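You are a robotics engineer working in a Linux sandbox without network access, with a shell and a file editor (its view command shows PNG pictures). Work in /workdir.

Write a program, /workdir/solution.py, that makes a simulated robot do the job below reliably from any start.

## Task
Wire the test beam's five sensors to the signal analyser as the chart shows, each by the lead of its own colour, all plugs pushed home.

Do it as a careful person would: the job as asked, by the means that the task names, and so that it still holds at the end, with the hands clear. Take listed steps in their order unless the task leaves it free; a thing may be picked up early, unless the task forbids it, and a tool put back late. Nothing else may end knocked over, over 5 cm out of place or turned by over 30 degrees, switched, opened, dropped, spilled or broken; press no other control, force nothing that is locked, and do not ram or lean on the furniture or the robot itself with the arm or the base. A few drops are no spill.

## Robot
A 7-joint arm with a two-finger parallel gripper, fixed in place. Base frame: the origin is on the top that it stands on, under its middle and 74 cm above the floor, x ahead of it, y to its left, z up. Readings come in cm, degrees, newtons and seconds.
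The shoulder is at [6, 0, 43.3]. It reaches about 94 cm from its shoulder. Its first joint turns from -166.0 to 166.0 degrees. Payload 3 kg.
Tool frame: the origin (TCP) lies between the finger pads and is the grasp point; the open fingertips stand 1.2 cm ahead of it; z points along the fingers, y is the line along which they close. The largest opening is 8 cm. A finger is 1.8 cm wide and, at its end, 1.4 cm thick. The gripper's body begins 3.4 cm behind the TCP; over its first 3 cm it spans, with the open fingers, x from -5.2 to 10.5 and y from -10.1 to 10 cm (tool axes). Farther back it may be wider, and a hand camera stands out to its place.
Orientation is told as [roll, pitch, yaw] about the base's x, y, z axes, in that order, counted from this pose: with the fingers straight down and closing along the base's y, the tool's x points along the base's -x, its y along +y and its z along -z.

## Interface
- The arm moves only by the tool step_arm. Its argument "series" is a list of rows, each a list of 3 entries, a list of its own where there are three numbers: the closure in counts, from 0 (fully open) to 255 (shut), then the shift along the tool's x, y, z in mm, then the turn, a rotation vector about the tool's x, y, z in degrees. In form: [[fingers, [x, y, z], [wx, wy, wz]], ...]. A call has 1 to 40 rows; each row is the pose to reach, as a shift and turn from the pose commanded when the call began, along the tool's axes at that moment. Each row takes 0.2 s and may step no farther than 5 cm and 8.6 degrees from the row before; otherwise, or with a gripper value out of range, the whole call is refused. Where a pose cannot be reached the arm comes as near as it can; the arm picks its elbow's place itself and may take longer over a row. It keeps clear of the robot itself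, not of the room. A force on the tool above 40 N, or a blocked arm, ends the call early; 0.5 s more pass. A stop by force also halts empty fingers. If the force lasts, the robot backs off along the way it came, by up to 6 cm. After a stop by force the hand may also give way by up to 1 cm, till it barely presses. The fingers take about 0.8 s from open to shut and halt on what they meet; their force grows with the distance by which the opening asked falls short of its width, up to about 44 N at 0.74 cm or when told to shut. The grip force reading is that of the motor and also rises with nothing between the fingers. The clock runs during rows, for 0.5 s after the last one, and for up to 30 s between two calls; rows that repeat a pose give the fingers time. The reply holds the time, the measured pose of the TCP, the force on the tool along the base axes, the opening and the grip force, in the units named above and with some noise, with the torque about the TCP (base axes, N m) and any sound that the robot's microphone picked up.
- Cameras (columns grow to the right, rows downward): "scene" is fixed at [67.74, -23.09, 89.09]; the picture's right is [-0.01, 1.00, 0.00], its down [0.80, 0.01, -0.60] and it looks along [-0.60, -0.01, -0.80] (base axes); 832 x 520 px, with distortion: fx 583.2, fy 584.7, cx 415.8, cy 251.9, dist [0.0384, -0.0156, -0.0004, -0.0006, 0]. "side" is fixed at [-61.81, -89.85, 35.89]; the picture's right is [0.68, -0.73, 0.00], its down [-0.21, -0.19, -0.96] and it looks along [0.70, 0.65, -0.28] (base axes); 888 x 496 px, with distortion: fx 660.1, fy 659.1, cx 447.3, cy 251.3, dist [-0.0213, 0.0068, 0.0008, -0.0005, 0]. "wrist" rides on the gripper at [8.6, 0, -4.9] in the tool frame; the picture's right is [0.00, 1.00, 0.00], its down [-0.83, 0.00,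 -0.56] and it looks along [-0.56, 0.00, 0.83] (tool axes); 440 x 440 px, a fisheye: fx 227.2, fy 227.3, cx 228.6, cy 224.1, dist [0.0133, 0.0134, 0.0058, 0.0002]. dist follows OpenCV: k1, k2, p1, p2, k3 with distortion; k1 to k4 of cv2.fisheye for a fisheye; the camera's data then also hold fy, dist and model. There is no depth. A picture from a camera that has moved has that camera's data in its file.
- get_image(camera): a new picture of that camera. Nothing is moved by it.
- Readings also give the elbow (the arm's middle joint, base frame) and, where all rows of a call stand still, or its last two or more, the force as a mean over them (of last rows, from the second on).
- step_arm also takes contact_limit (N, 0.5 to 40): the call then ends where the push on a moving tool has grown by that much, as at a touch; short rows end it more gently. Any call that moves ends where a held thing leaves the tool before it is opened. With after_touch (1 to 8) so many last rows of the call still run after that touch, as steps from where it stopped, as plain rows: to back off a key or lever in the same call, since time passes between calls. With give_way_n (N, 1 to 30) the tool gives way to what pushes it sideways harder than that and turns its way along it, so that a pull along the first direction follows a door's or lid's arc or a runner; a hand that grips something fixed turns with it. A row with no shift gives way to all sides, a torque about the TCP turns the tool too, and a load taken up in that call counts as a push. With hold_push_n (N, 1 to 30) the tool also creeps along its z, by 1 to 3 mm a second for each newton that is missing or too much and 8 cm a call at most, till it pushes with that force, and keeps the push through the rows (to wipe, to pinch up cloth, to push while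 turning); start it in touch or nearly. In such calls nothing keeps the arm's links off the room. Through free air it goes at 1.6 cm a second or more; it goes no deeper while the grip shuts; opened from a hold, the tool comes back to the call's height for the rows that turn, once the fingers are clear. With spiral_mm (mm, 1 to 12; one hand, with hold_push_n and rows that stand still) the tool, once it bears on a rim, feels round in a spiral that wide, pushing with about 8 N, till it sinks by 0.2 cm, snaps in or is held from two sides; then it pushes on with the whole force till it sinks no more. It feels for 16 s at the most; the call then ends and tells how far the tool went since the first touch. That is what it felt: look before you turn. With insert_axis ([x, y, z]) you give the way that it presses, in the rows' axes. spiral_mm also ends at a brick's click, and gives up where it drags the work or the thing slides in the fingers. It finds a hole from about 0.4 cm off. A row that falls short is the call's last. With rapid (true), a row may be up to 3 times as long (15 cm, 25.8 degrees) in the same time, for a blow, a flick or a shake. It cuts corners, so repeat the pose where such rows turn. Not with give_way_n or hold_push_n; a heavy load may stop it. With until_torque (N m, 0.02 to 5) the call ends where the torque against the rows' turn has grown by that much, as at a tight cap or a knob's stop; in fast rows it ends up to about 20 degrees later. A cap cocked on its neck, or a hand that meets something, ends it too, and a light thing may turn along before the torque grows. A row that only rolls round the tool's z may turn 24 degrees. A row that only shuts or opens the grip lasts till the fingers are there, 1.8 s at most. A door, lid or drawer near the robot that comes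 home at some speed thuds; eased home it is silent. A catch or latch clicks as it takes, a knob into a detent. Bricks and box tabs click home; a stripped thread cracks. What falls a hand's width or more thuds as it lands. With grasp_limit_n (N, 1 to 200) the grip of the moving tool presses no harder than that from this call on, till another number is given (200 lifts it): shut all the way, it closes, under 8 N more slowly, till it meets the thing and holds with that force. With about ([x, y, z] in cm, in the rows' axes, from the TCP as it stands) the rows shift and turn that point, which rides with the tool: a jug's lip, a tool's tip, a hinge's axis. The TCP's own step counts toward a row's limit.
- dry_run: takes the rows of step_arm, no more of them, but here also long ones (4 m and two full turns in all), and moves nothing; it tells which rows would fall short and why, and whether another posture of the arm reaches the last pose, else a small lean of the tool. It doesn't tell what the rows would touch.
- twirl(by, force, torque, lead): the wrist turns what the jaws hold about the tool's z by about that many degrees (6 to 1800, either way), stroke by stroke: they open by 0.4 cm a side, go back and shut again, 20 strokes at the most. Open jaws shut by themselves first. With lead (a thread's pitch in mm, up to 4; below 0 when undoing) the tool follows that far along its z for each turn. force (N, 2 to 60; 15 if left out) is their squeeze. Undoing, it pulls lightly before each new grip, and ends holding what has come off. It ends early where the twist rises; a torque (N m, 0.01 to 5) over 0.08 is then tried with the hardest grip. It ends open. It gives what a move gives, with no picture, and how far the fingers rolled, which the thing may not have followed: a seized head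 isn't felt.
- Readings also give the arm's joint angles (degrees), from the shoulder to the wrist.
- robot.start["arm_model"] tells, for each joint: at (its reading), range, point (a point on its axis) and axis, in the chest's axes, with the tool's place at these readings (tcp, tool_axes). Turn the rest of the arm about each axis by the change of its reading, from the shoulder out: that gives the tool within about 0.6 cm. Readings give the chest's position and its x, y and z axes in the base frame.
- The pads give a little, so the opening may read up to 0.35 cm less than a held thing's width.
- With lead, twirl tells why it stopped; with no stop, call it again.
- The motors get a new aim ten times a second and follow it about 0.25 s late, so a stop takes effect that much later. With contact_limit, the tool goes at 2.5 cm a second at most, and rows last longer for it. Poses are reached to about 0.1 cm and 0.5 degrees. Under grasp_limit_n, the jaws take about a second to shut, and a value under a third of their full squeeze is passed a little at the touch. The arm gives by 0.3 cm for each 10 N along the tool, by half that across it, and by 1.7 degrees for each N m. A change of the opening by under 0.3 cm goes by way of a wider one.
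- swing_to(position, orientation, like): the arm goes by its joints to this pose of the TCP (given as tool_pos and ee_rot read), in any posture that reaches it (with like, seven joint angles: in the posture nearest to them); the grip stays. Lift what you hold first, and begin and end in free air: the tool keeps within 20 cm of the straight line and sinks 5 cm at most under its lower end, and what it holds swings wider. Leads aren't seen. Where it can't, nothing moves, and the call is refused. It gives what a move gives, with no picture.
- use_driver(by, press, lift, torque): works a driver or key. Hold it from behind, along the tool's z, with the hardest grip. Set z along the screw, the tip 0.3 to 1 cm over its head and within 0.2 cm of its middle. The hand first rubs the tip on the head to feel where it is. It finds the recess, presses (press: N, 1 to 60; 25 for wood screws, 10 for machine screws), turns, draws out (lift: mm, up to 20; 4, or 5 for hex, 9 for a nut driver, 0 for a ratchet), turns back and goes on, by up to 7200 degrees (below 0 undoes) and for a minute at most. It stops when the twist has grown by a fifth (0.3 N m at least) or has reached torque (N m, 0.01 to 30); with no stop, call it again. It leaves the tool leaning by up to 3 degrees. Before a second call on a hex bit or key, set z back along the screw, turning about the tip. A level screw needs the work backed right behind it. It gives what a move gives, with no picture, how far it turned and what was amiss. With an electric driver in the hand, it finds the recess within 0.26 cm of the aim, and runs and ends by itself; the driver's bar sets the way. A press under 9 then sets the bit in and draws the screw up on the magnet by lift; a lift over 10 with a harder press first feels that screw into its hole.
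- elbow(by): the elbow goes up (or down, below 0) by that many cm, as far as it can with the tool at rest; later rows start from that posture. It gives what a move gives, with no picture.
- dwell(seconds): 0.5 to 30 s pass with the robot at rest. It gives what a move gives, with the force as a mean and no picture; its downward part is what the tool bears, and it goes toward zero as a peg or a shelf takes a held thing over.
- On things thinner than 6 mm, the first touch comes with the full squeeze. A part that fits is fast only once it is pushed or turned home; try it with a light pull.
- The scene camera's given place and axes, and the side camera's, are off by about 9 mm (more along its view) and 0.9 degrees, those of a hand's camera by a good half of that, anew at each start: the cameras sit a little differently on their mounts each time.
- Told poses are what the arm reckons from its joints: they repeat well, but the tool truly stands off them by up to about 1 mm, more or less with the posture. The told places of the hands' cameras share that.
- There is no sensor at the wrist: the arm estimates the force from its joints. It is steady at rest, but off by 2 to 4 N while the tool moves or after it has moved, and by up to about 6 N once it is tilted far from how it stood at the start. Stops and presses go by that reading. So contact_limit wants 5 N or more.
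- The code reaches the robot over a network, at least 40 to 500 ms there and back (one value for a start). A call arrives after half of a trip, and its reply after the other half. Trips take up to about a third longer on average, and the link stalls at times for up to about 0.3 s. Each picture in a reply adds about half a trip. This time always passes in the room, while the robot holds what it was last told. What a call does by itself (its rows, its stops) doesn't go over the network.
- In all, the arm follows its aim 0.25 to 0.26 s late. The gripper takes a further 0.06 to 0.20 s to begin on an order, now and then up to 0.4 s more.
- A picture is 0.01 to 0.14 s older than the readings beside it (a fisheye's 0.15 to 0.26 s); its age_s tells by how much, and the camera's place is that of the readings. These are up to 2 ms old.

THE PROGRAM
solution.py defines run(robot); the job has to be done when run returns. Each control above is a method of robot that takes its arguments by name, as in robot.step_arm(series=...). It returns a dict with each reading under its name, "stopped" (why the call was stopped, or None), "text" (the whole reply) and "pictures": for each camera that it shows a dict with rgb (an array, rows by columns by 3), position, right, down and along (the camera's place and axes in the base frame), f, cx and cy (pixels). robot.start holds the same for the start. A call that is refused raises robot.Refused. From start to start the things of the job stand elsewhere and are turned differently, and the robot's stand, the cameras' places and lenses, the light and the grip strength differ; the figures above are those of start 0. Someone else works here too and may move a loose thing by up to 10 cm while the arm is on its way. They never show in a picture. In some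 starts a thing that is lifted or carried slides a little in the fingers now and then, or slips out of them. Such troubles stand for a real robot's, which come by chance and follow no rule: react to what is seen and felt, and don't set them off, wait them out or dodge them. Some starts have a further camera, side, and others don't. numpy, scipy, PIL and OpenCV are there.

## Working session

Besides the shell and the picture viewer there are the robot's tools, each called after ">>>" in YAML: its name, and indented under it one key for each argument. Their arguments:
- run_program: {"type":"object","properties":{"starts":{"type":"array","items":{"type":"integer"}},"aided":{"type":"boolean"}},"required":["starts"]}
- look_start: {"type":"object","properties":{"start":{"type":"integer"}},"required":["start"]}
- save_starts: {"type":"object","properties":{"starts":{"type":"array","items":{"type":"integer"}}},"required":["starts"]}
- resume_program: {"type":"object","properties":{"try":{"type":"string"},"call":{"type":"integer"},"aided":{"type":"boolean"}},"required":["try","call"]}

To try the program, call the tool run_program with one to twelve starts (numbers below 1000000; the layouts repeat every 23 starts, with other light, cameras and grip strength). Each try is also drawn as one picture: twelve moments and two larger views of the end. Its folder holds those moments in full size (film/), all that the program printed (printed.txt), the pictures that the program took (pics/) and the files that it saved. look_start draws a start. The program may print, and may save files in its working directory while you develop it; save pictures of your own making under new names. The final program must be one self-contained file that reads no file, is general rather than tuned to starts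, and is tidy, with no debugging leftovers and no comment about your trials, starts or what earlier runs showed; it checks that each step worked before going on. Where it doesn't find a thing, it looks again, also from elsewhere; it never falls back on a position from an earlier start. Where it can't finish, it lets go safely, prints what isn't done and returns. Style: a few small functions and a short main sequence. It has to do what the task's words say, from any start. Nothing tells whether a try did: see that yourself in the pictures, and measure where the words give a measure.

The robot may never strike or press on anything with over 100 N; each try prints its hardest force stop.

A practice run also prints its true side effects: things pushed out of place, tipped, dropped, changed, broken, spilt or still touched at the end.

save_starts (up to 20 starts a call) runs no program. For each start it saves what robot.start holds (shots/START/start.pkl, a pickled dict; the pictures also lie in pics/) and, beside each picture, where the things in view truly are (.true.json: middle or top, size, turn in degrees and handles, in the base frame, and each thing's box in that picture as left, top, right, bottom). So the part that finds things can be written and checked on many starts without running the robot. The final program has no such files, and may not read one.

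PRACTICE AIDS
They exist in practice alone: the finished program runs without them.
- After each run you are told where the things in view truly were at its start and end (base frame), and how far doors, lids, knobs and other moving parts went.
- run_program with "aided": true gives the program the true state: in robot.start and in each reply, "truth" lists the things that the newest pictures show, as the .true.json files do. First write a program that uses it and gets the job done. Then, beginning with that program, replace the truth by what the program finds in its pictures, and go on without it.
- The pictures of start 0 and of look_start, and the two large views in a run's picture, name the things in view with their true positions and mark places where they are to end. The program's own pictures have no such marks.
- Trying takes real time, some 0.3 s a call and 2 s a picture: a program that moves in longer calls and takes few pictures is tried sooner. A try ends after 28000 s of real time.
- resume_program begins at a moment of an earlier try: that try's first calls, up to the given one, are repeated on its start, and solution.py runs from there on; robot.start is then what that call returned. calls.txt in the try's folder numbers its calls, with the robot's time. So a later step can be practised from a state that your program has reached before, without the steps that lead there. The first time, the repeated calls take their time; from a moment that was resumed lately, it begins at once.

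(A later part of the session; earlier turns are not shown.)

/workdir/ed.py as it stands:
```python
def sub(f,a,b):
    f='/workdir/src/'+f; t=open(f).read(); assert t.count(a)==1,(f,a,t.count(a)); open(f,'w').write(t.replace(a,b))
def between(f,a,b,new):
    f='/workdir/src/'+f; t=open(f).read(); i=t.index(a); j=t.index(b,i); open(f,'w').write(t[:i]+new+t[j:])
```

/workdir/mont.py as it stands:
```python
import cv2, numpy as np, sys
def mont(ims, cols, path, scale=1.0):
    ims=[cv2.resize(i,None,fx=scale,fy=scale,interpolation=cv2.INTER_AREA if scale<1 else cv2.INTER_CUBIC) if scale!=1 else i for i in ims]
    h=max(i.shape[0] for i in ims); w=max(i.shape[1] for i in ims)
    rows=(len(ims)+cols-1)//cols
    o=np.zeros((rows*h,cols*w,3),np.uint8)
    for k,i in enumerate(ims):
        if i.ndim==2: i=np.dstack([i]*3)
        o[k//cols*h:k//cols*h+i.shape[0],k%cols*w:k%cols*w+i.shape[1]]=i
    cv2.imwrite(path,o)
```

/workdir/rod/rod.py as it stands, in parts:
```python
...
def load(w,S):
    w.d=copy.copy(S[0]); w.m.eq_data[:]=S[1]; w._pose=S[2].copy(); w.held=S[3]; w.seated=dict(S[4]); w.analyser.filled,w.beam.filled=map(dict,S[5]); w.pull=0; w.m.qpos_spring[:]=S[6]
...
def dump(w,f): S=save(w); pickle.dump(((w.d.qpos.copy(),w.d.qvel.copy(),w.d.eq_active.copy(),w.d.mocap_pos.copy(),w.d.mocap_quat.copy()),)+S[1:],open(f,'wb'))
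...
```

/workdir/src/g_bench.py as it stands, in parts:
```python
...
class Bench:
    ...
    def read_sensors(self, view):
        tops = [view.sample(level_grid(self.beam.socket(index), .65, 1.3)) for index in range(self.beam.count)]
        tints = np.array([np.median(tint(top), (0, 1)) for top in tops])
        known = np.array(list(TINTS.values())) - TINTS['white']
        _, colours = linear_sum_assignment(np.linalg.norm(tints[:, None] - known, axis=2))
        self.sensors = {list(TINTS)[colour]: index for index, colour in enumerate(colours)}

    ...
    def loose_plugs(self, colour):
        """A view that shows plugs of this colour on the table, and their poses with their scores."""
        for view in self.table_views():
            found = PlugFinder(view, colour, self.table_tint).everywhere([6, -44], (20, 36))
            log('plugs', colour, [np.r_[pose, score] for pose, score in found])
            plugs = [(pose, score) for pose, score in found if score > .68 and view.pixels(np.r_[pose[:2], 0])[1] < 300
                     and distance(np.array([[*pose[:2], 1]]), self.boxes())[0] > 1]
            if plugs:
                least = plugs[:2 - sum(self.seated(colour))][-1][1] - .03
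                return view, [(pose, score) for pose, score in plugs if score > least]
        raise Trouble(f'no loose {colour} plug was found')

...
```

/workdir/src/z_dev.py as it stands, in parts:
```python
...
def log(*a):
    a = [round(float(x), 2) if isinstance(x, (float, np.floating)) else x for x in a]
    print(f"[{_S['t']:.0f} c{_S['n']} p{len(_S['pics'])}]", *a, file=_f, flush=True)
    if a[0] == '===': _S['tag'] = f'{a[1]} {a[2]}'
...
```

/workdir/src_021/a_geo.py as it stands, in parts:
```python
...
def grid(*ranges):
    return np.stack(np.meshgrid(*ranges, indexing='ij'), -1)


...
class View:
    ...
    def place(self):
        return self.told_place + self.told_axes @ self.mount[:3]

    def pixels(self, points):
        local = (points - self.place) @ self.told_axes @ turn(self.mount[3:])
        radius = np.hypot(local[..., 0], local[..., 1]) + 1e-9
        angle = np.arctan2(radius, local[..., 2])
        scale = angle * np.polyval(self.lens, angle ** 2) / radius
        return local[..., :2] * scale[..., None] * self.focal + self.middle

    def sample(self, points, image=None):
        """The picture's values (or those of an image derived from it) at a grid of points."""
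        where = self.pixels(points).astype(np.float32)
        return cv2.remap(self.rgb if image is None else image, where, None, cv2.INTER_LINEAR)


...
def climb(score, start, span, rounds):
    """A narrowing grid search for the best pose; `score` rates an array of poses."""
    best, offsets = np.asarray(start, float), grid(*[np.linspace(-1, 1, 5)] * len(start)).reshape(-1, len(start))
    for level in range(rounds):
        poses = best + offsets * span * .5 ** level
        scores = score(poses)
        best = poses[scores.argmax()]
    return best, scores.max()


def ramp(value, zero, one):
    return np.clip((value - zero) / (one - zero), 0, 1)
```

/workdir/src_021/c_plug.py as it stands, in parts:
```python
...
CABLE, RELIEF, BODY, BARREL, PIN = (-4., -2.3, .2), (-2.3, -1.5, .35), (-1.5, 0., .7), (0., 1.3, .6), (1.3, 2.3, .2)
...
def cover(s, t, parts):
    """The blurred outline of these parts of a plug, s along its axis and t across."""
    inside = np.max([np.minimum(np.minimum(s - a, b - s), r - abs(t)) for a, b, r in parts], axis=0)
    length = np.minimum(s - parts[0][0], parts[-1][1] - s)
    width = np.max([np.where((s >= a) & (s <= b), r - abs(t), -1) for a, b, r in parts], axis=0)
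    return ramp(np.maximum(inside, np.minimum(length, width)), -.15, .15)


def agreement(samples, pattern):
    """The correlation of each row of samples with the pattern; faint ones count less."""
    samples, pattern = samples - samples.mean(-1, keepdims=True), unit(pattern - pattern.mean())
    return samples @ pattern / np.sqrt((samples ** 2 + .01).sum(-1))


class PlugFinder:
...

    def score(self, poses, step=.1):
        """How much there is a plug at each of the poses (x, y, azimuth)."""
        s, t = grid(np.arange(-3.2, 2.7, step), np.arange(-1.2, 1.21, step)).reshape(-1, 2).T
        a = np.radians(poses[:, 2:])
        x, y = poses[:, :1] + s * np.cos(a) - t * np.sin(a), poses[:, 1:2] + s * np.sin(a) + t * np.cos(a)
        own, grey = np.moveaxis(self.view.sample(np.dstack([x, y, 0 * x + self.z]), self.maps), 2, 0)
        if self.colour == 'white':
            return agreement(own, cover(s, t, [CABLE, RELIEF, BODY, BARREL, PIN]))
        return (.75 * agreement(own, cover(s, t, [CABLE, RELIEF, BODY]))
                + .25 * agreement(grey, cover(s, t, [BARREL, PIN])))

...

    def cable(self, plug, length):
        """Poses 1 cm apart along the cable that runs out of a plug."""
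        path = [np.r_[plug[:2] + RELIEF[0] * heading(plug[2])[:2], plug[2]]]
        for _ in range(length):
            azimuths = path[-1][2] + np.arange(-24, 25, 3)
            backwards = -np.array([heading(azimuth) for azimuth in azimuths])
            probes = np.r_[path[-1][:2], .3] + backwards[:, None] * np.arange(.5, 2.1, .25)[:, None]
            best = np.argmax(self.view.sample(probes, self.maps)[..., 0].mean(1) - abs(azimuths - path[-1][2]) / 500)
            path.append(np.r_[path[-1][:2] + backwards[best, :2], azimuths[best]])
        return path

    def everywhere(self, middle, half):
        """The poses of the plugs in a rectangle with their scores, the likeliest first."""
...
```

```bash
cd /workdir; for s in 17 7 20; do echo "#### $s"; awk '/=== white/{f=1} /=== blue/{f=0} f' runs/023_start$s/log.txt | grep -vE "azimuth|options|under|flattened|stuck" | sed 's/array//g; s/  */ /g' | cut -c1-230 | head -75; done
```

```text
#### 17
[431 c176 p30] === white 0
[437 c179 p31] plugs white [([ 2.27, -25.07, 96.75, 0.9 ]), ([ 5.97, -25.05, 279. , 0.87]), ([ 8.17, -58.7 , 135. , 0.65]), ([ 8.8 , -36.17, 285. , 0.65]), ([ 2.3 , -38.22, 90. , 0.64]), ([ 7.22, -30.65, 285.75, 0.64]), ([ 9.52, -
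[444 c182 p32] close [ 2.27 -24.85 96. ] 0.94 (0, 45, 0)
[452 c185 p32] down -0.02
[454 c186 p32] gripped -0.02 1.26
[455 c187 p32] spot [ 2.65 -56.25 230. ]
[480 c193 p33] socket [ 21.93 -33.27 5.24] [ 0.01 -0. 0. ] 1.26
[489 c196 p33] pushed [ 0.03 0.02 -1.04] [0.8, 1.1, 2.5] True
[496 c200 p34] after [ 13.99 -41.07 25.95 -59.21 -45. 0.21] [([9.1, -38.6, 3.1], None, 10.4), ([21.9, -33.2, 6.5], 1, None), ([3.2, -58.0, 0.7], 90, None)]
[496 c200 p34] === white 0
[502 c203 p35] plugs white [([ 3.4 , -57.27, 75. , 0.86]), ([ 11.65, -30.15, 194.25, 0.66]), ([ 4.72, -49.95, 267. , 0.66]), ([ 4.7 , -45.15, 275.25, 0.65]), ([ 9.95, -30.67, 198. , 0.65]), ([ 4.37, -41.75, 96. , 0.64]), ([ 8.17, 
[518 c210 p36] close [ 3.45 -57.07 74.25] 0.86 (0, 45, 0)
[526 c213 p36] down -0.03
[527 c214 p36] gripped -0.03 1.28
[547 c220 p37] socket [ 22.46 -11.23 5.66] None 1.28
[562 c224 p37] pushed [ 0.03 0.11 -0.9 ] [0.4, 2.2, 8.4] False
[581 c231 p38] pushed [ 0.09 0.04 -1.02] [1.5, 0.2, 10.2] False
[594 c237 p39] pushed [ 0.08 0.1 -1.07] [-0.7, 1.1, 7.9] False
[607 c243 p40] pushed [ 0.11 0.07 -0.96] [0.4, -0.4, 7.4] False
[620 c249 p41] pushed [ 0.09 -0.02 -0.95] [0.6, -0.7, 6.7] False
[636 c255 p42] pushed [ 0.09 0.08 -1.06] [0.8, -2.5, 8.5] False
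[651 c261 p43] pushed [ 0.08 0.02 -1.05] [1.8, -1.1, 7.8] False
[667 c267 p44] pushed [ 0.07 0.04 -1.1 ] [0.3, -1.7, 8.3] False
[681 c273 p45] pushed [ 0.08 0.05 -0.97] [0.2, 0.9, 5.1] False
[686 c276 p46] TROUBLE plug_next_end a plug did not go into its socket
[708 c284 p47] after [ 5.47 -52.92 18.03 229.78 45. 0.28] [([8.0, -39.4, 3.0], None, 10.5), ([22.0, -33.2, 6.5], 1, None), ([3.3, -56.1, 0.7], 90, None)]
[708 c284 p47] === white 1
[714 c288 p48] plugs white [([ 2.42, -56.27, 183. , 0.77]), ([ 1.8 , -48.1 , 268.5 , 0.65]), ([ 10.12, -32.9 , 18. , 0.65]), ([ 11.72, -32.32, 20.25, 0.64]), ([ 8.2 , -58.72, 136.5 , 0.64]), ([ 7.72, -55.65, 144. , 0.62]), ([ -6.7
[729 c295 p49] close [ 3.3 -56.12 3. ] 0.85 (10, 45, 0)
[729 c295 p49] TROUBLE plug_next_end the white plug is not where it was
[731 c297 p50] after [ 6.8 -56.13 17.96 183.1 44.9 0. ] [([8.0, -39.4, 3.0], None, 10.5), ([22.0, -33.2, 6.5], 1, None), ([3.3, -56.1, 0.7], 90, None)]
[731 c297 p50] === white 2
[735 c300 p51] plugs white [([ 2.32, -56.27, 182.25, 0.77]), ([ 9.9 , -33. , 17.25, 0.66]), ([ 8.15, -58.67, 136.5 , 0.65]), ([ 12.1 , -32.2 , 21. , 0.64]), ([ 7.82, -55.67, 142.5 , 0.61]), ([ -6.83, -8.15, 137.25, 0.6 ]), ([ 7.07
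[750 c307 p52] close [ 3.3 -56.12 2.25] 0.85 (20, 45, 0)
[750 c307 p52] TROUBLE plug_next_end the white plug is not where it was
[752 c309 p53] after [ 6.61 -56.05 17.99 182.49 45. -0.21] [([8.0, -39.4, 3.0], None, 10.5), ([22.0, -33.2, 6.5], 1, None), ([3.3, -56.1, 0.7], 90, None)]
[752 c309 p53] === white 3
[756 c312 p54] plugs white [([ 2.3 , -56.27, 183. , 0.76]), ([ 1.75, -48.55, 268.5 , 0.66]), ([ 1.82, -47.07, 88.5 , 0.65]), ([ 8.15, -33.62, 198. , 0.65]), ([ 8. , -58.55, 134.25, 0.65]), ([ 9.5 , -33.15, 17.25, 0.65]), ([ 12.2 ,
[771 c319 p55] close [ 3.3 -56.12 3. ] 0.85 (10, 45, 0)
[771 c319 p55] TROUBLE plug_next_end the white plug is not where it was
[774 c321 p56] after [ 6.67 -56.01 18.08 183.04 45.2 0.14] [([8.0, -39.4, 3.0], None, 10.5), ([22.0, -33.2, 6.5], 1, None), ([3.3, -56.1, 0.7], 90, None)]
[774 c321 p56] === white 4
[792 c326 p56] NOTE step_arm None ['heard: pop']
[797 c327 p56] spot [ 2.65 -56.25 230. ]
[818 c333 p57] socket [ 21.93 -33.27 5.24] [-0.01 -0.01 0. ] 1.26
[826 c336 p57] pushed [ 0.07 0.06 -0.93] [0.0, -1.1, 2.6] True
[833 c340 p58] after [ 13.96 -41.07 25.99 -59.07 -45.1 0.07] [([9.9, -39.1, 2.8], None, 10.5), ([22.0, -33.3, 6.5], 0, None), ([3.8, -56.9, 0.7], 90, None)]
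[833 c340 p58] === white 0
[840 c343 p59] plugs white [([ 3.75, -57.1 , 324. , 0.77]), ([ 5.82, -44.47, 90. , 0.66]), ([ 8.17, -58.7 , 135.75, 0.65]), ([ 5.7 , -40.42, 271.5 , 0.64]), ([ 10.25, -32.22, 28.5 , 0.64]), ([ 9.2 , -32.85, 210. , 0.63]), ([ 8.32,
[855 c350 p60] close [ 3.45 -56.75 146.25] 0.79 None
[855 c350 p60] TROUBLE plug_next_end the white plug is not where it was
[858 c352 p61] after [ 3.22 -56.7 17.98 144. 0.3 -0.3 ] [([9.9, -39.1, 2.8], None, 10.5), ([22.0, -33.3, 6.5], 0, None), ([3.8, -56.9, 0.7], 90, None)]
[858 c352 p61] === white 1
[861 c355 p62] plugs white [([ 3.77, -57.12, 324.75, 0.78]), ([ 8.17, -58.7 , 135. , 0.67]), ([ 13.35, -30.55, 27.75, 0.65]), ([ 10.32, -32.15, 207. , 0.64]), ([ 5.67, -39.1 , 90.75, 0.63]), ([ -6.25, -8.67, 142.5 , 0.61]), ([ 8.3
[877 c362 p63] close [ 3.45 -56.75 145.5 ] 0.79 None
[877 c362 p63] TROUBLE plug_next_end the white plug is not where it was
[879 c364 p64] after [ 3.3 -56.73 17.94 144.7 -0.4 -0.2 ] [([9.9, -39.1, 2.8], None, 10.5), ([22.0, -33.3, 6.5], 0, None), ([3.8, -56.9, 0.7], 90, None)]
[879 c364 p64] === white 2
[883 c367 p65] plugs white [([ 3.8 , -57.1 , 324.75, 0.77]), ([ 8.25, -58.75, 135.75, 0.66]), ([ 13.42, -30.52, 27.75, 0.64]), ([ 5.82, -44.1 , 90.75, 0.64]), ([ 10.25, -32.22, 28.5 , 0.64]), ([ 8.32, -55.1 , 129.75, 0.62]), ([ -6
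[899 c374 p66] close [ 3.95 -57.1 325.5 ] 0.81 (180, 0, 0)
[907 c377 p66] down -0.01
[909 c378 p66] gripped -0.01 1.28
[910 c379 p66] TROUBLE plug_next_end the white plug is not held well
[926 c386 p67] after [ 4.11 -51.16 18.02 44.8 0.2 -0.2 ] [([13.7, -42.4, 2.9], None, 10.5), ([22.0, -33.2, 6.5], 0, None), ([3.7, -51.5, 0.7], 90, None)]
[926 c386 p67] === white 3
[933 c389 p68] plugs white [([ 4.35, -50.92, 44.25, 0.79]), ([ 8.15, -58.67, 135.75, 0.64]), ([ 8.15, -55.05, 140.25, 0.62]), ([ -6.73, -8.22, 138.75, 0.6 ]), ([ 14.52, -48.45, 289.5 , 0.59]), ([ 6.75, -8.2 , 42.75, 0.57]), ([ 26.
[951 c396 p69] close [ 4. -51.17 45.75] 0.79 (0, 45, 0)
[958 c399 p69] down -0.04
[960 c400 p69] gripped -0.04 1.28
[981 c407 p70] socket [ 22.46 -11.23 5.66] [-0.03 -0.02 0. ] 1.28
[996 c411 p70] pushed [ 0.09 0.07 -0.5 ] [1.2, 0.2, 7.1] False
[1014 c418 p71] pushed [ 0.04 -0.01 -0.42] [0.2, -1.3, 5.5] False
[1025 c424 p72] pushed [ 0.06 0.06 -0.49] [-0.2, -0.1, 6.1] False
[1038 c430 p73] pushed [ 0.04 0.03 -0.55] [0.5, 1.2, 5.8] False
[1050 c436 p74] pushed [ 0.1 0.03 -0.48] [-0.1, 1.2, 5.2] False
#### 7
[402 c167 p30] === white 0
[410 c171 p31] plugs white [([ 7.25, -23.97, 93.75, 0.9 ]), ([ 4.77, -23.97, 90. , 0.88]), ([ 10. , -36.85, 284.25, 0.66]), ([ 9.67, -35.62, 105.75, 0.66]), ([ 8.2 , -30.55, 284.25, 0.66]), ([ 3.25, -58.75, 138.75, 0.64]), ([ 3.82
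[417 c174 p32] close [ 4.82 -23.87 90. ] 0.94 (0, 45, 0)
[423 c177 p32] down 1.29
[424 c178 p32] rake [ 4.77 -23.97 90. ] [ 6.6 -31.48 1.24 174. 0. 0. ] [-6.96 0.73 0. ] 0.16
[436 c182 p32] down 0.01
[442 c184 p32] TROUBLE plug_next_end the white plug was hemmed in
[444 c186 p33] after [ -0.37 -30.72 17.97 173.9 0.1 -0. ] [([3.7, -36.5, 0.3], None, 0.7), ([-1.2, -23.4, 0.7], 90, None), ([7.3, -23.9, 0.7], 90, None)]
[444 c186 p33] === white 1
[450 c190 p34] plugs white [([ 7.3 , -23.92, 93.75, 0.91]), ([ -1.2 , -23.42, 96.75, 0.88]), ([ -0.75, -33.75, 90. , 0.67]), ([ 8.55, -37.17, 269.25, 0.66]), ([ 8.45, -34.12, 95.25, 0.66]), ([ 3.97, -55.87, 153.75, 0.64]), ([ 8.1 
[467 c197 p35] close [ -1.13 -23.3 95.25] 0.94 (0, 45, 0)
[475 c200 p35] down -0.01
[476 c201 p35] gripped -0.01 1.29
[478 c202 p35] spot [ 0.88 -50.65 220. ]
[502 c208 p36] socket [ 22.33 -32.65 5.22] [-0.11 0.04 0. ] 1.25
[511 c211 p36] pushed [ 0.11 -0.09 -1.01] [0.1, 0.3, -0.8] True
[517 c215 p37] after [ 14.03 -41.09 25.97 -58.87 -44.9 0.07] [([10.8, -34.6, 3.8], None, 10.6), ([22.3, -32.7, 6.5], 1, None), ([-0.3, -51.2, 0.7], 90, None)]
[517 c215 p37] === white 0
[525 c219 p38] plugs white [([ -0.33, -51.22, 234. , 0.9 ]), ([ 15.5 , -22.85, 179.25, 0.67]), ([ 6.37, -42.25, 238.5 , 0.65]), ([ 7.57, -40.07, 63. , 0.65]), ([ 9.72, -31.15, 270. , 0.65]), ([ 3.2 , -58.75, 141. , 0.65]), ([ 3.77
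[541 c226 p39] close [ 0.25 -50.47 54. ] 0.86 (0, 45, 0)
[541 c226 p39] TROUBLE plug_next_end the white plug is not where it was
[543 c228 p40] after [ 2.19 -47.67 17.98 234.02 44.9 -0.28] [([10.9, -34.7, 3.8], None, 10.5), ([22.3, -32.7, 6.5], 1, None), ([-0.3, -51.2, 0.7], 90, None)]
[543 c228 p40] === white 1
[548 c231 p41] plugs white [([ -0.23, -51.2 , 234. , 0.9 ]), ([ 15.42, -22.92, 180. , 0.67]), ([ 3.57, -46.35, 230.25, 0.67]), ([ 9.62, -32.45, 270.75, 0.66]), ([ 3.22, -58.77, 142.5 , 0.65]), ([ 4.02, -55.87, 141.75, 0.65]), ([ 9
[564 c238 p42] close [ 0.4 -50.42 52.5 ] 0.85 (0, 45, 0)
[564 c238 p42] TROUBLE plug_next_end the white plug is not where it was
[566 c240 p43] after [ 2.43 -47.72 18.04 233.99 45. -0.21] [([10.9, -34.7, 3.8], None, 10.5), ([22.3, -32.7, 6.5], 1, None), ([-0.1, -51.1, 0.7], 90, None)]
[566 c240 p43] === white 2
[570 c243 p44] plugs white [([ -0.13, -51.1 , 232.5 , 0.9 ]), ([ 15.32, -22.92, 180. , 0.68]), ([ 4.97, -44.9 , 51. , 0.66]), ([ 4.2 , -45.87, 48.75, 0.66]), ([ 9.6 , -33.55, 270. , 0.66]), ([ 7.47, -41.2 , 60.75, 0.65]), ([ 3.25,
[586 c250 p45] close [ 0.45 -50.35 52.5 ] 0.86 (0, 45, 0)
[586 c250 p45] TROUBLE plug_next_end the white plug is not where it was
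[588 c252 p46] after [ 2.55 -47.56 18.02 232.69 45.1 -0.21] [([11.0, -34.7, 3.8], None, 10.5), ([22.3, -32.7, 6.5], 1, None), ([-0.1, -51.1, 0.7], 90, None)]
[588 c252 p46] === white 3
[592 c255 p47] plugs white [([ -0.1 , -51.07, 232.5 , 0.9 ]), ([ 15.42, -22.92, 180. , 0.67]), ([ 5.2 , -44.7 , 51. , 0.66]), ([ 9.6 , -33.85, 270.75, 0.65]), ([ 7.12, -41.92, 240. , 0.65]), ([ 3.17, -58.77, 141.75, 0.64]), ([ 8.9
[608 c262 p48] close [ 0.5 -50.4 52.5] 0.86 (0, 45, 0)
[608 c262 p48] TROUBLE plug_next_end the white plug is not where it was
[610 c264 p49] after [ 2.66 -47.62 18.02 232.63 44.9 -0.07] [([11.0, -34.7, 3.8], None, 10.5), ([22.3, -32.7, 6.5], 0, None), ([-0.1, -51.1, 0.7], 90, None)]
[610 c264 p49] === white 4
[630 c269 p49] NOTE step_arm None ['heard: pop']
[634 c270 p49] spot [ 0.88 -50.65 220. ]
[654 c276 p50] socket [ 22.33 -32.65 5.22] [-0.11 0.04 0. ] 1.25
[663 c279 p50] pushed [ 0.09 -0.08 -0.9 ] [0.1, 1.3, -0.2] True
[670 c283 p51] after [ 13.98 -40.93 25.99 -59.16 -44.9 -0.14] [([11.5, -36.4, 3.5], None, 10.5), ([22.2, -32.7, 6.5], 2, None), ([0.8, -54.0, 0.7], 90, None)]
[670 c283 p51] === white 0
[676 c286 p52] plugs white [([ 0.8 , -54.02, 241.5 , 0.88]), ([ 4.45, -48.25, 54. , 0.67]), ([ 9.62, -40.45, 60. , 0.67]), ([ 10.67, -38.3 , 65.25, 0.66]), ([ 3.17, -58.75, 141. , 0.65]), ([ 4.15, -55.97, 148.5 , 0.64]), ([ 15.02,
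[692 c293 p53] close [ 0.85 -53.87 240.75] 0.94 (0, 45, 0)
[700 c296 p53] down -0.0
[701 c297 p53] gripped -0.0 1.25
[717 c303 p54] socket [ 22.55 -11.16 5.62] None 1.25
[726 c306 p54] met [-1.45 -1.97 -1.31]
[734 c308 p54] pushed [ 0.07 -0.04 -0.62] [1.2, 0.8, 3.7] False
[747 c314 p55] met [-1.4 -2.09 -1.34]
[755 c316 p55] pushed [ 0.03 -0.06 -0.49] [-1.3, 2.2, 5.8] False
[767 c322 p56] pushed [ 0.05 -0.07 -0.51] [-1.7, -0.1, 6.2] False
[780 c328 p57] pushed [ 0.11 -0.03 -0.69] [3.1, 0.3, 5.6] True
[788 c332 p58] after [ 14.12 -41.11 26.04 -58.9 -45.1 0. ] [([22.1, -24.6, 8.3], None, 11.3), ([22.3, -32.7, 6.5], 1, None), ([22.6, -11.2, 7.2], 3, None)]
#### 20
[476 c176 p30] === white 0
[485 c180 p31] plugs white [([ 3.32, -18.82, 97.5 , 0.68]), ([ 3.37, -33.3 , 91.5 , 0.67]), ([ 8.95, -31.95, 109.5 , 0.67]), ([ 4.95, -18.85, 97.5 , 0.66]), ([ 9.57, -34.1 , 285. , 0.65]), ([ 9.87, -36.45, 273.75, 0.64])]
[491 c183 p32] plugs white [([ 7.67, -28.75, 114. , 0.7 ]), ([ 4.95, -18.8 , 97.5 , 0.68]), ([ 3.32, -18.85, 96.75, 0.68]), ([-12.5 , -71.32, 79.5 , 0.67]), ([ 9.62, -34.25, 283.5 , 0.66]), ([ -4.35, -56.07, 42.75, 0.58]), ([26.62
[498 c186 p33] close [ 7.27 -27.9 293.25] 0.66 None
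[498 c186 p33] TROUBLE plug_next_end the white plug is not where it was
[501 c188 p34] after [ 7.83 -29.3 18. 153.9 0.3 -0. ] [([6.0, -31.6, 0.3], None, 0.7), ([3.4, -18.9, 0.7], 90, None), ([4.9, -18.9, 0.7], 90, None)]
[501 c188 p34] === white 1
[505 c191 p35] plugs white [([ 7.32, -28. , 113.25, 0.69]), ([ 4.97, -18.92, 96.75, 0.68]), ([ 3.32, -18.97, 98.25, 0.68]), ([ 9.6 , -34.25, 284.25, 0.66])]
[523 c198 p36] close [ 7.2 -27.8 292.5] 0.68 None
[523 c198 p36] TROUBLE plug_next_end the white plug is not where it was
[526 c200 p37] after [ 7.42 -28.58 18.02 153.2 0.1 -0.1 ] [([6.0, -31.6, 0.3], None, 0.7), ([3.4, -18.9, 0.7], 90, None), ([4.9, -18.9, 0.7], 90, None)]
[526 c200 p37] === white 2
[535 c204 p38] plugs white [([ 3.42, -34.1 , 270. , 0.69]), ([ 3.5 , -30.8 , 265.5 , 0.69]), ([ 3.32, -18.97, 98.25, 0.68]), ([ 9.32, -33.15, 105.75, 0.66])]
[541 c205 p38] short [ 3.67 -28.66 8.69 445.5 0. 0. ] [ 4.05 -27.35 17.17 87.9 0.6 -0. ] [-163.8, -8.3, 85.1, 173.7, 48.2, 11.4, -34.4] , 85.1, 173.7, 48.2, 11.4, -34.4]
elbow: [12.01, -6.8, 74.69]
out of reach, approached as far as the arm can: row 15 (row 15: joint 1, 4 at its end (1 is at the shoulder); short by 2.3 cm and 2.0 degrees)
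joints allow a turn about the tool's z of: [150.0, -170.0]
chest position: [0.01, -0.0, 43.29]
chest axes: [[1.0, 0.0, 0.0], [0.0, 1.0, 0.0], [0.0, 0.0, 1.0]]
stops so far: 1, the hardest at 40 N
[541 c205 p38] TROUBLE plug_next_end a pose is out of reach
[541 c206 p39] after [ 4.05 -27.35 17.17 87.9 0.6 -0. ] [([6.0, -31.6, 0.3], None, 0.7), ([3.4, -18.9, 0.7], 90, None), ([4.9, -18.9, 0.7], 90, None)]
[541 c206 p39] === white 3
[549 c210 p40] plugs white [([ 3.32, -18.95, 97.5 , 0.68]), ([ 4.97, -18.85, 96.75, 0.67]), ([ 9.05, -32.3 , 108.75, 0.67]), ([ 3.4 , -32.32, 88.5 , 0.67]), ([ 3.4 , -33.85, 270. , 0.66]), ([ 9.6 , -34.25, 284.25, 0.65])]
[567 c217 p41] close [ 3.42 -18.72 96. ] 0.71 (0, 45, 0)
[569 c218 p41] rake [ 3.32 -18.95 97.5 ] [ 5.72 -29.37 1.24 175.5 0. 0. ] [-6.98 0.55 0. ] 0.29
[582 c222 p41] down -0.03
[588 c224 p41] TROUBLE plug_next_end the white plug was hemmed in
[590 c226 p42] after [ -1.24 -28.79 17.96 175.2 -0.1 -0.1 ] [([2.2, -31.7, 0.3], None, 0.7), ([2.2, -19.6, 0.7], 90, None), ([5.1, -18.9, 0.7], 90, None)]
[590 c226 p42] === white 4
[598 c230 p43] plugs white [([ 5.07, -18.92, 96.75, 0.86]), ([ 2.12, -19.45, 65.25, 0.81]), ([ -2. , -30.27, 256.5 , 0.7 ]), ([ 6.45, -31.6 , 271.5 , 0.69]), ([ -0.3 , -25.05, 68.25, 0.69]), ([ 6.2 , -27.85, 277.5 , 0.67]), ([ -1.
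[618 c237 p44] close [ 2.2 -19.45 64.5 ] 0.92 (0, 45, 0)
[627 c240 p44] down -0.02
[628 c241 p44] gripped -0.02 1.27
[630 c242 p44] spot [ 3.1 -44.82 220. ]
[657 c248 p45] socket [ 23.01 -28.11 5.25] [-0.04 0.01 0. ] 1.27
[666 c251 p45] pushed [ 0.07 -0.07 -1.04] [0.9, -2.2, 1.7] True
[675 c255 p46] after [ 13.96 -40.98 25.94 -59.08 -45. 0.28] [([11.9, -31.0, 4.0], None, 10.5), ([23.0, -28.2, 6.5], 0, None), ([0.5, -46.3, 0.7], 90, None)]
[675 c255 p46] === white 0
[684 c259 p47] plugs white [([ 0.47, -46.2 , 229.5 , 0.89]), ([ 4.12, -42.12, 226.5 , 0.69]), ([ 7.5 , -38.45, 48.75, 0.67]), ([ 10.12, -34.82, 239.25, 0.67]), ([ 11.12, -33. , 63. , 0.66])]
[702 c266 p48] close [ 0.62 -46.15 231.75] 0.93 (0, 45, 0)
[711 c269 p48] down -0.02
[713 c270 p48] gripped -0.02 1.27
[730 c276 p49] socket [22.52 -6.17 5.7 ] [-0.05 0.03 0. ] 1.27
[745 c279 p49] pushed [ 0.06 -0.04 -1. ] [1.9, -3.0, 2.6] True
[754 c283 p50] after [ 13.85 -40.91 26. -59.49 -44.8 -0.21] [([25.0, -20.0, 7.0], None, 11.0), ([23.0, -28.2, 6.5], 0, None), ([22.5, -6.2, 6.9], 1, None)]
```

```bash
cd /workdir; cat > ds.py <<'E'
# data set of plug pictures from aided runs
import re,pickle,glob,sys,numpy as np
def load_src():
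    g={}; exec(''.join(open(f).read() for f in sorted(glob.glob('/workdir/src/[a-y]_*.py'))),g); g['log']=lambda *a:None; g['snap']=lambda *a:None; return g
def nums(s): return np.array([float(x) for x in re.findall(r'-?\d+\.?\d*(?:e[-+]\d+)?',s)])
def build(dirs):
    G=load_src(); out=[]
    for d in dirs:
        T=open(d+'/log.txt').read().split('\n'); L=pickle.load(open(d+'/log.pkl','rb'))
        sv=[l for l in T if '] survey' in l]
        if not sv: continue
        mount=nums(re.findall(r'\[([^\]]*)\]',sv[-1])[1]); first=True
        for l in T:
            if '===' in l: col=l.split()[-2]; first=True
            m=re.match(r'\[\d+ c\d+ p(\d+)\] (plugs|close)',l)
            if not m: continue
            k=int(m[1])-1; p=L[k]
            if m[2]=='plugs' and first:
                v=G['View'](p,mount); tt=np.median(G['tint'](v.sample(G['level_grid']([3,-45,0],(12,22),.5))),(0,1)); first=False
            if not p.get('truth'): continue
            tr=[(t['centre'],t.get('tilt')) for t in p['truth'] if t['name'].startswith(col+' plug') and t['centre'][2]<2.5]
            out.append(dict(run=d[5:],k=k,kind=m[2],colour=col,pic={a:b for a,b in p.items() if a!='truth'},mount=mount,tint=tt,truth=tr))
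    return out
if __name__=='__main__':
    D=build(sys.argv[1:]); pickle.dump(D,open('ds.pkl','wb')); print(len(D),sum(d['colour']=='white' for d in D))
E
python ds.py runs/01[3456]_* runs/023_*
cat > v12.py <<'E'
import pickle,sys,cv2,numpy as np
from ds import *
from mont import mont
G=load_src(); D=pickle.load(open('ds.pkl','rb')); I=[]
for a in sys.argv[1:]:
    r,ks=a.split(':')
    for k in ks.split(','):
        d=[d for d in D if d['run']==r and d['k']==int(k)][0]; v=G['View'](d['pic'],d['mount']); c=np.mean([t[0] for t in d['truth']],0); c[2]=.7
        P=G['level_grid'](c,6,.05); f=G['PlugFinder'](v,d['colour'],d['tint'])
        i=v.sample(P)[...,::-1].astype(np.uint8).copy(); m=np.repeat((v.sample(P,f.maps)[...,:1]*255).astype(np.uint8),3,2)
        i=np.hstack([i,m]); cv2.putText(i,f"{r} {k} {d['kind']}",(5,20),0,.6,(0,255,255),2); I.append(i)
mont(I,3,'v/b.png')
E
python v12.py 023_start17:30,31,34,35,47,48,58,59,67,68 023_start7:37,38,52 023_start20:30,40
```

```text
588 176
```

View /workdir/v/b.png

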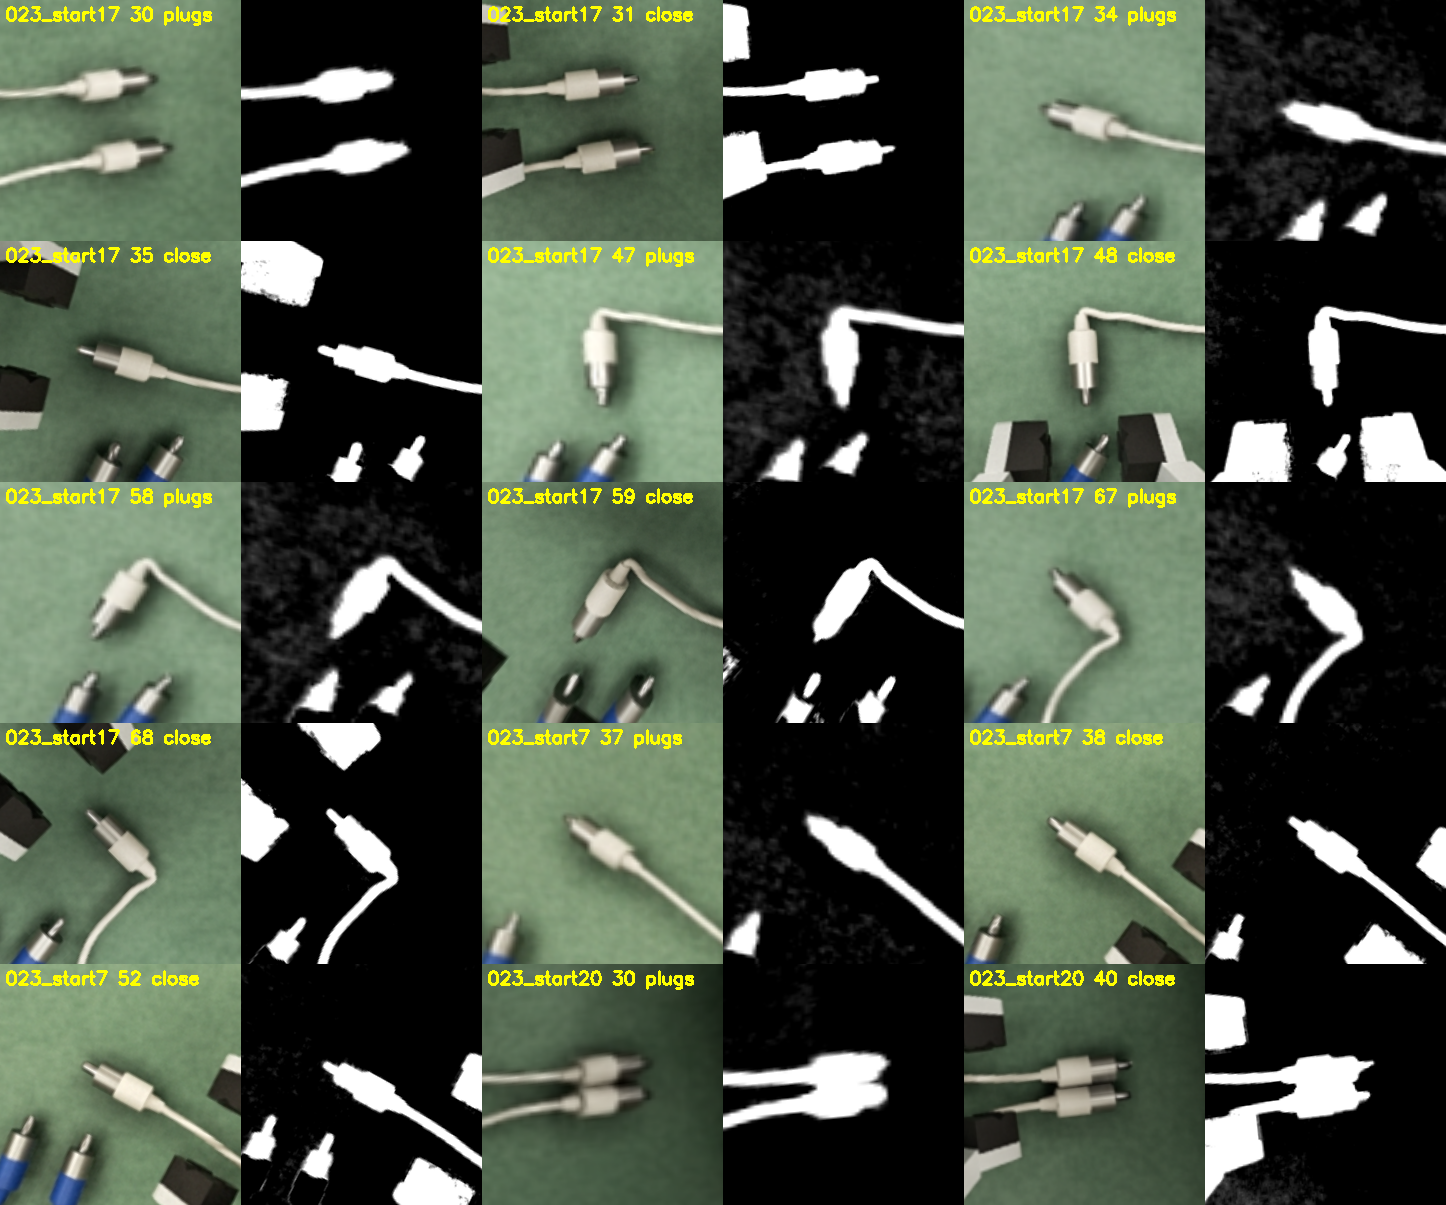

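```bash
cd /workdir; python - <<'E'
from ed import *
between('c_plug.py','    def score(self, poses, step=.1):','    def cable(self','''    def around(self, poses, s, t):
        """The lead's colour and the metal's at places s along and t across each of the poses (x, y, azimuth)."""
        a = np.radians(poses[:, 2:])
        x, y = poses[:, :1] + s * np.cos(a) - t * np.sin(a), poses[:, 1:2] + s * np.sin(a) + t * np.cos(a)
        return np.moveaxis(self.view.sample(np.dstack([x, y, 0 * x + self.z]), self.maps), 2, 0)

    def outline(self, poses, step=.1, side=0):
        """How well a plug's outline fits at each of the poses; what lies beside it on one side can be left out."""
        s, t = grid(np.arange(-3.2, 2.7, step), np.arange(-1.2, 1.21, step)).reshape(-1, 2).T
        s, t = s[side * t < .65], t[side * t < .65]
        own, grey = self.around(poses, s, t)
        if self.colour == 'white':
            return agreement(own, cover(s, t, [CABLE, RELIEF, BODY, BARREL, PIN]))
        return (.75 * agreement(own, cover(s, t, [CABLE, RELIEF, BODY]))
                + .25 * agreement(grey, cover(s, t, [BARREL, PIN])))

    def score(self, pose):
        """The outline's fit, less for a body that is not filled, for a cable at the pin or for none at the back."""
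        pose, ring = pose[None], np.radians(np.arange(-60, 61, 10))
        fit = max(self.outline(pose, side=side)[0] - .05 * abs(side) for side in (-1, 0, 1))
        body = self.around(pose, *grid(np.arange(-1.3, -.1, .2), [-.5, .5]).reshape(-1, 2).T)[0].mean()
        front, back = (self.around(pose, end * (2.3 + 1.1 * np.cos(ring)), 1.1 * np.sin(ring))[0].max()
                       for end in (1, -1))
        return fit - .3 * ramp(body, .6, .2) - .12 * ramp(front - back, -.6, .6)

    def near(self, place, reach):
        """The best pose near a place, and its score."""
        steps = np.arange(-reach, reach + .1, .4)
        poses = grid(place[0] + steps, place[1] + steps, np.arange(0, 360, 15)).reshape(-1, 3)
        rough = poses[self.outline(poses, .3).argmax()]
        fits = [climb(self.outline, start, [.4, .4, 12], 4) for start in (rough, rough + [0, 0, 180])]
        return max(((pose, self.score(pose)) for pose in fits), key=lambda fit: fit[1])

''')
sub('a_geo.py','''        scores = score(poses)
        best = poses[scores.argmax()]
    return best, scores.max()''','''        scores = score(poses)
        best = poses[scores.argmax()]
    return best, scores.max()''')
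sub('c_plug.py','[.4, .4, 12], 4) for start','[.4, .4, 12], 4)[0] for start')
E
cat > ev.py <<'E'
import pickle,sys,numpy as np,time
from ds import *
from multiprocessing import Pool
G=load_src(); D=pickle.load(open('ds.pkl','rb'))
def one(d):
    v=G['View'](d['pic'],d['mount']); f=G['PlugFinder'](v,d['colour'],d['tint']); T=[np.array(t[0]) for t in d['truth']]
    if d['kind']=='plugs': F=[x for x in f.everywhere([6,-44],(20,36)) if v.pixels(np.r_[x[0][:2],0])[1]<300 and x[0][0]<16 or x[0][1]<-42]
    else:
        T=sorted(T,key=lambda t:np.linalg.norm(t[:2]-np.array(d['pic']['tool'][0][:2])))[:1]; F=[f.near(t+[.3,-.2,0],1.6) for t in T]
    true=[min(F,key=lambda x:np.linalg.norm(x[0][:2]-t[:2]),default=None) for t in T]
    R=[(t,None,0,9) if x is None or np.linalg.norm(x[0][:2]-t[:2])>1.5 else (t,x[0],x[1],np.linalg.norm(x[0][:2]-t[:2])) for t,x in zip(T,true)]
    false=[x for x in F if all(np.linalg.norm(x[0][:2]-t[:2])>1.5 for t in T)]
    return d['run'],d['k'],d['kind'],d['colour'],R,false[:1]
if __name__=='__main__':
    import cv2; cv2.setNumThreads(1)
    S=[d for d in D if d['colour'] in sys.argv[1].split(',') and d['run']>=sys.argv[2]][::int(sys.argv[3])]
    t=time.time(); O=Pool(2).map(one,S); print(len(S),time.time()-t); pickle.dump(O,open('ev.pkl','wb')); np.set_printoptions(suppress=True,precision=1)
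    for c in sys.argv[1].split(','):
        tr=[r[2] for o in O if o[3]==c for r in o[4]]; fa=[x[1] for o in O if o[3]==c for x in o[5]] or [0]
        print(c,'true',np.percentile(tr,[0,5,10,25,50]).round(2).tolist(),'false',np.percentile(fa,[50,90,100]).round(2).tolist())
    seen=set()
    for o in O:
        for r in o[4]:
            key=(o[0],o[2],tuple(np.round(r[0])))
            if (r[2]<.74 or r[3]>.65) and key not in seen: seen.add(key); print(o[:4],r[0],r[1],round(float(r[2]),2),round(r[3],2))
        for x in o[5]:
            key=(o[0],tuple(np.round(x[0][:2]/3)))
            if x[1]>.66 and key not in seen: seen.add(key); print('   FALSE',o[:4],x[0],round(float(x[1]),2))
E
python ev.py white 014 1 | cut -c1-150 | head -70
```

```text
160 80.71994137763977
white true [0.0, 0.0, 0.62, 0.79, 0.89] false [0.71, 0.75, 0.75]
   FALSE ('014_start0', 45, 'plugs', 'white') [ -7.3  -7.3 126.8] 0.7
   FALSE ('014_start0', 50, 'plugs', 'white') [ -7.5  -7.  124.5] 0.71
   FALSE ('014_start0', 56, 'plugs', 'white') [ -7.   -7.7 129. ] 0.69
('014_start0', 57, 'close', 'white') [  2.3 -49.3   0.9] None 0.0 9
('014_start0', 71, 'plugs', 'white') [-11.7 -57.6   0.7] None 0.0 9
('014_start0', 71, 'plugs', 'white') [ -4.3 -54.5   0.7] [ -3.5 -54.4   8.2] 0.69 0.78
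('014_start0', 72, 'close', 'white') [ -5.3 -54.7   0.7] [ -5.6 -54.6 164.2] 0.68 0.35
('014_start0', 74, 'plugs', 'white') [ -5.3 -54.7   0.7] [ -4.9 -54.8 351. ] 0.62 0.47
   FALSE ('014_start12', 45, 'plugs', 'white') [ -7.2  -7.5 132.8] 0.75
   FALSE ('014_start2', 39, 'plugs', 'white') [ -7.2  -7.8 132. ] 0.68
('014_start2', 46, 'close', 'white') [  5.6 -19.8   0.7] [  5.7 -19.7  96.8] 0.74 0.18
   FALSE ('014_start22', 42, 'plugs', 'white') [ 26.8 -46.4 186. ] 0.71
   FALSE ('014_start22', 67, 'plugs', 'white') [ 26.8 -46.6 186. ] 0.71
('014_start22', 75, 'plugs', 'white') [ 27.3 -41.8   1.3] None 0.0 9
('014_start22', 83, 'plugs', 'white') [ 21.9 -37.9   0.8] None 0.0 9
   FALSE ('014_start22', 83, 'plugs', 'white') [ 26.4 -50.3 151.5] 0.7
   FALSE ('014_start22', 84, 'plugs', 'white') [ 14.7 -43.5 122.2] 0.71
   FALSE ('014_start22', 85, 'plugs', 'white') [ -6.2 -20.9  -6.8] 0.71
('014_start22', 105, 'plugs', 'white') [ 44.5 -34.2   0.7] None 0.0 9
   FALSE ('014_start22', 106, 'plugs', 'white') [ 22.1 -43.8 318. ] 0.7
('014_start22', 110, 'plugs', 'white') [ 30.3 -47.6   0.7] None 0.0 9
   FALSE ('014_start22', 111, 'plugs', 'white') [ -8.1 -76.8 126. ] 0.67
   FALSE ('015_start22', 39, 'plugs', 'white') [ 26.2 -50.2 150.8] 0.71
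   FALSE ('015_start22', 42, 'plugs', 'white') [ 26.2 -54.2 142.5] 0.71
   FALSE ('015_start22', 46, 'plugs', 'white') [ 15.1 -44.  156. ] 0.71
('015_start22', 47, 'plugs', 'white') [  5.5 -16.8   0.7] None 0.0 9
('015_start22', 47, 'plugs', 'white') [  7.2 -17.2   0.7] None 0.0 9
   FALSE ('015_start22', 47, 'plugs', 'white') [ -5.7 -21.9  66.8] 0.68
   FALSE ('016_start0', 36, 'plugs', 'white') [ -7.4  -7.1 125.2] 0.72
   FALSE ('016_start0', 54, 'plugs', 'white') [ -7.1  -7.6 131.2] 0.68
('016_start12', 36, 'plugs', 'white') [  5.7 -21.9   0.7] [  5.7 -22.  462.8] 0.72 0.15
   FALSE ('016_start12', 36, 'plugs', 'white') [ -7.3  -7.4 129.8] 0.74
('016_start12', 37, 'close', 'white') [  5.7 -21.9   0.7] [  5.7 -21.9 106.5] 0.5 0.04
   FALSE ('016_start12', 41, 'plugs', 'white') [ -7.6  -7.1 127.5] 0.74
   FALSE ('016_start12', 51, 'plugs', 'white') [ -7.3  -7.5 132. ] 0.75
('016_start12', 70, 'plugs', 'white') [ 14.1 -30.5   1.1] [ 13.2 -30.8 207. ] 0.73 0.89
('016_start12', 71, 'close', 'white') [ 14.1 -30.5   1.1] [ 13.7 -29.7 266.2] 0.63 0.92
   FALSE ('016_start22', 59, 'plugs', 'white') [ 26.9 -46.3 186. ] 0.71
   FALSE ('016_start22', 67, 'plugs', 'white') [ 26.4 -49.8 152.2] 0.71
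   FALSE ('023_start17', 30, 'plugs', 'white') [ -6.7  -8.2 138. ] 0.75
   FALSE ('023_start17', 34, 'plugs', 'white') [ 6.8 -8.2 40.5] 0.75
('023_start17', 47, 'plugs', 'white') [  3.3 -56.1   0.7] [  3.3 -56.2 361.5] 0.73 0.15
('023_start17', 58, 'plugs', 'white') [  3.8 -56.9   0.7] [  3.8 -57.1 324. ] 0.7 0.23
('023_start17', 67, 'plugs', 'white') [  3.7 -51.5   0.7] [  4.3 -50.9  44.2] 0.77 0.87
   FALSE ('023_start18', 30, 'plugs', 'white') [ 26.2 -50.7 148.5] 0.69
   FALSE ('023_start18', 34, 'plugs', 'white') [ -7.8  -7.1 129.8] 0.74
   FALSE ('023_start20', 30, 'plugs', 'white') [ 26.2 -49.7 150. ] 0.69
   FALSE ('023_start20', 31, 'plugs', 'white') [ -8.7 -76.3 125.2] 0.69
('023_start20', 35, 'close', 'white') [  4.9 -18.9   0.7] [  3.5 -18.7  96. ] 0.82 1.41
('023_start20', 37, 'plugs', 'white') [  4.9 -18.9   0.7] None 0.0 9
   FALSE ('023_start20', 39, 'plugs', 'white') [ 26.2 -44.8 161.2] 0.7
   FALSE ('023_start7', 30, 'plugs', 'white') [ -7.4  -7.2 124.5] 0.72
   FALSE ('023_start7', 37, 'plugs', 'white') [ -7.8  -6.7 124.5] 0.72
```

```bash
cd /workdir; sed -i "s/if v.pixels(np.r_\[x\[0\]\[:2\],0\])\[1\]<300 and x\[0\]\[0\]<16 or x\[0\]\[1\]<-42\]/if v.pixels(np.r_[x[0][:2],0])[1]<300 and (x[0][0]<16 or x[0][1]<-42) and G['distance'](np.array([[*x[0][:2],1]]),G['OWN_STAND'])[0]>1]/" ev.py; python v12.py 014_start0:57,71,72,74 014_start22:84,85 015_start22:46,47 016_start12:36,37,70,71 023_start17:67 023_start20:31,37
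```

```text
(no output)
```

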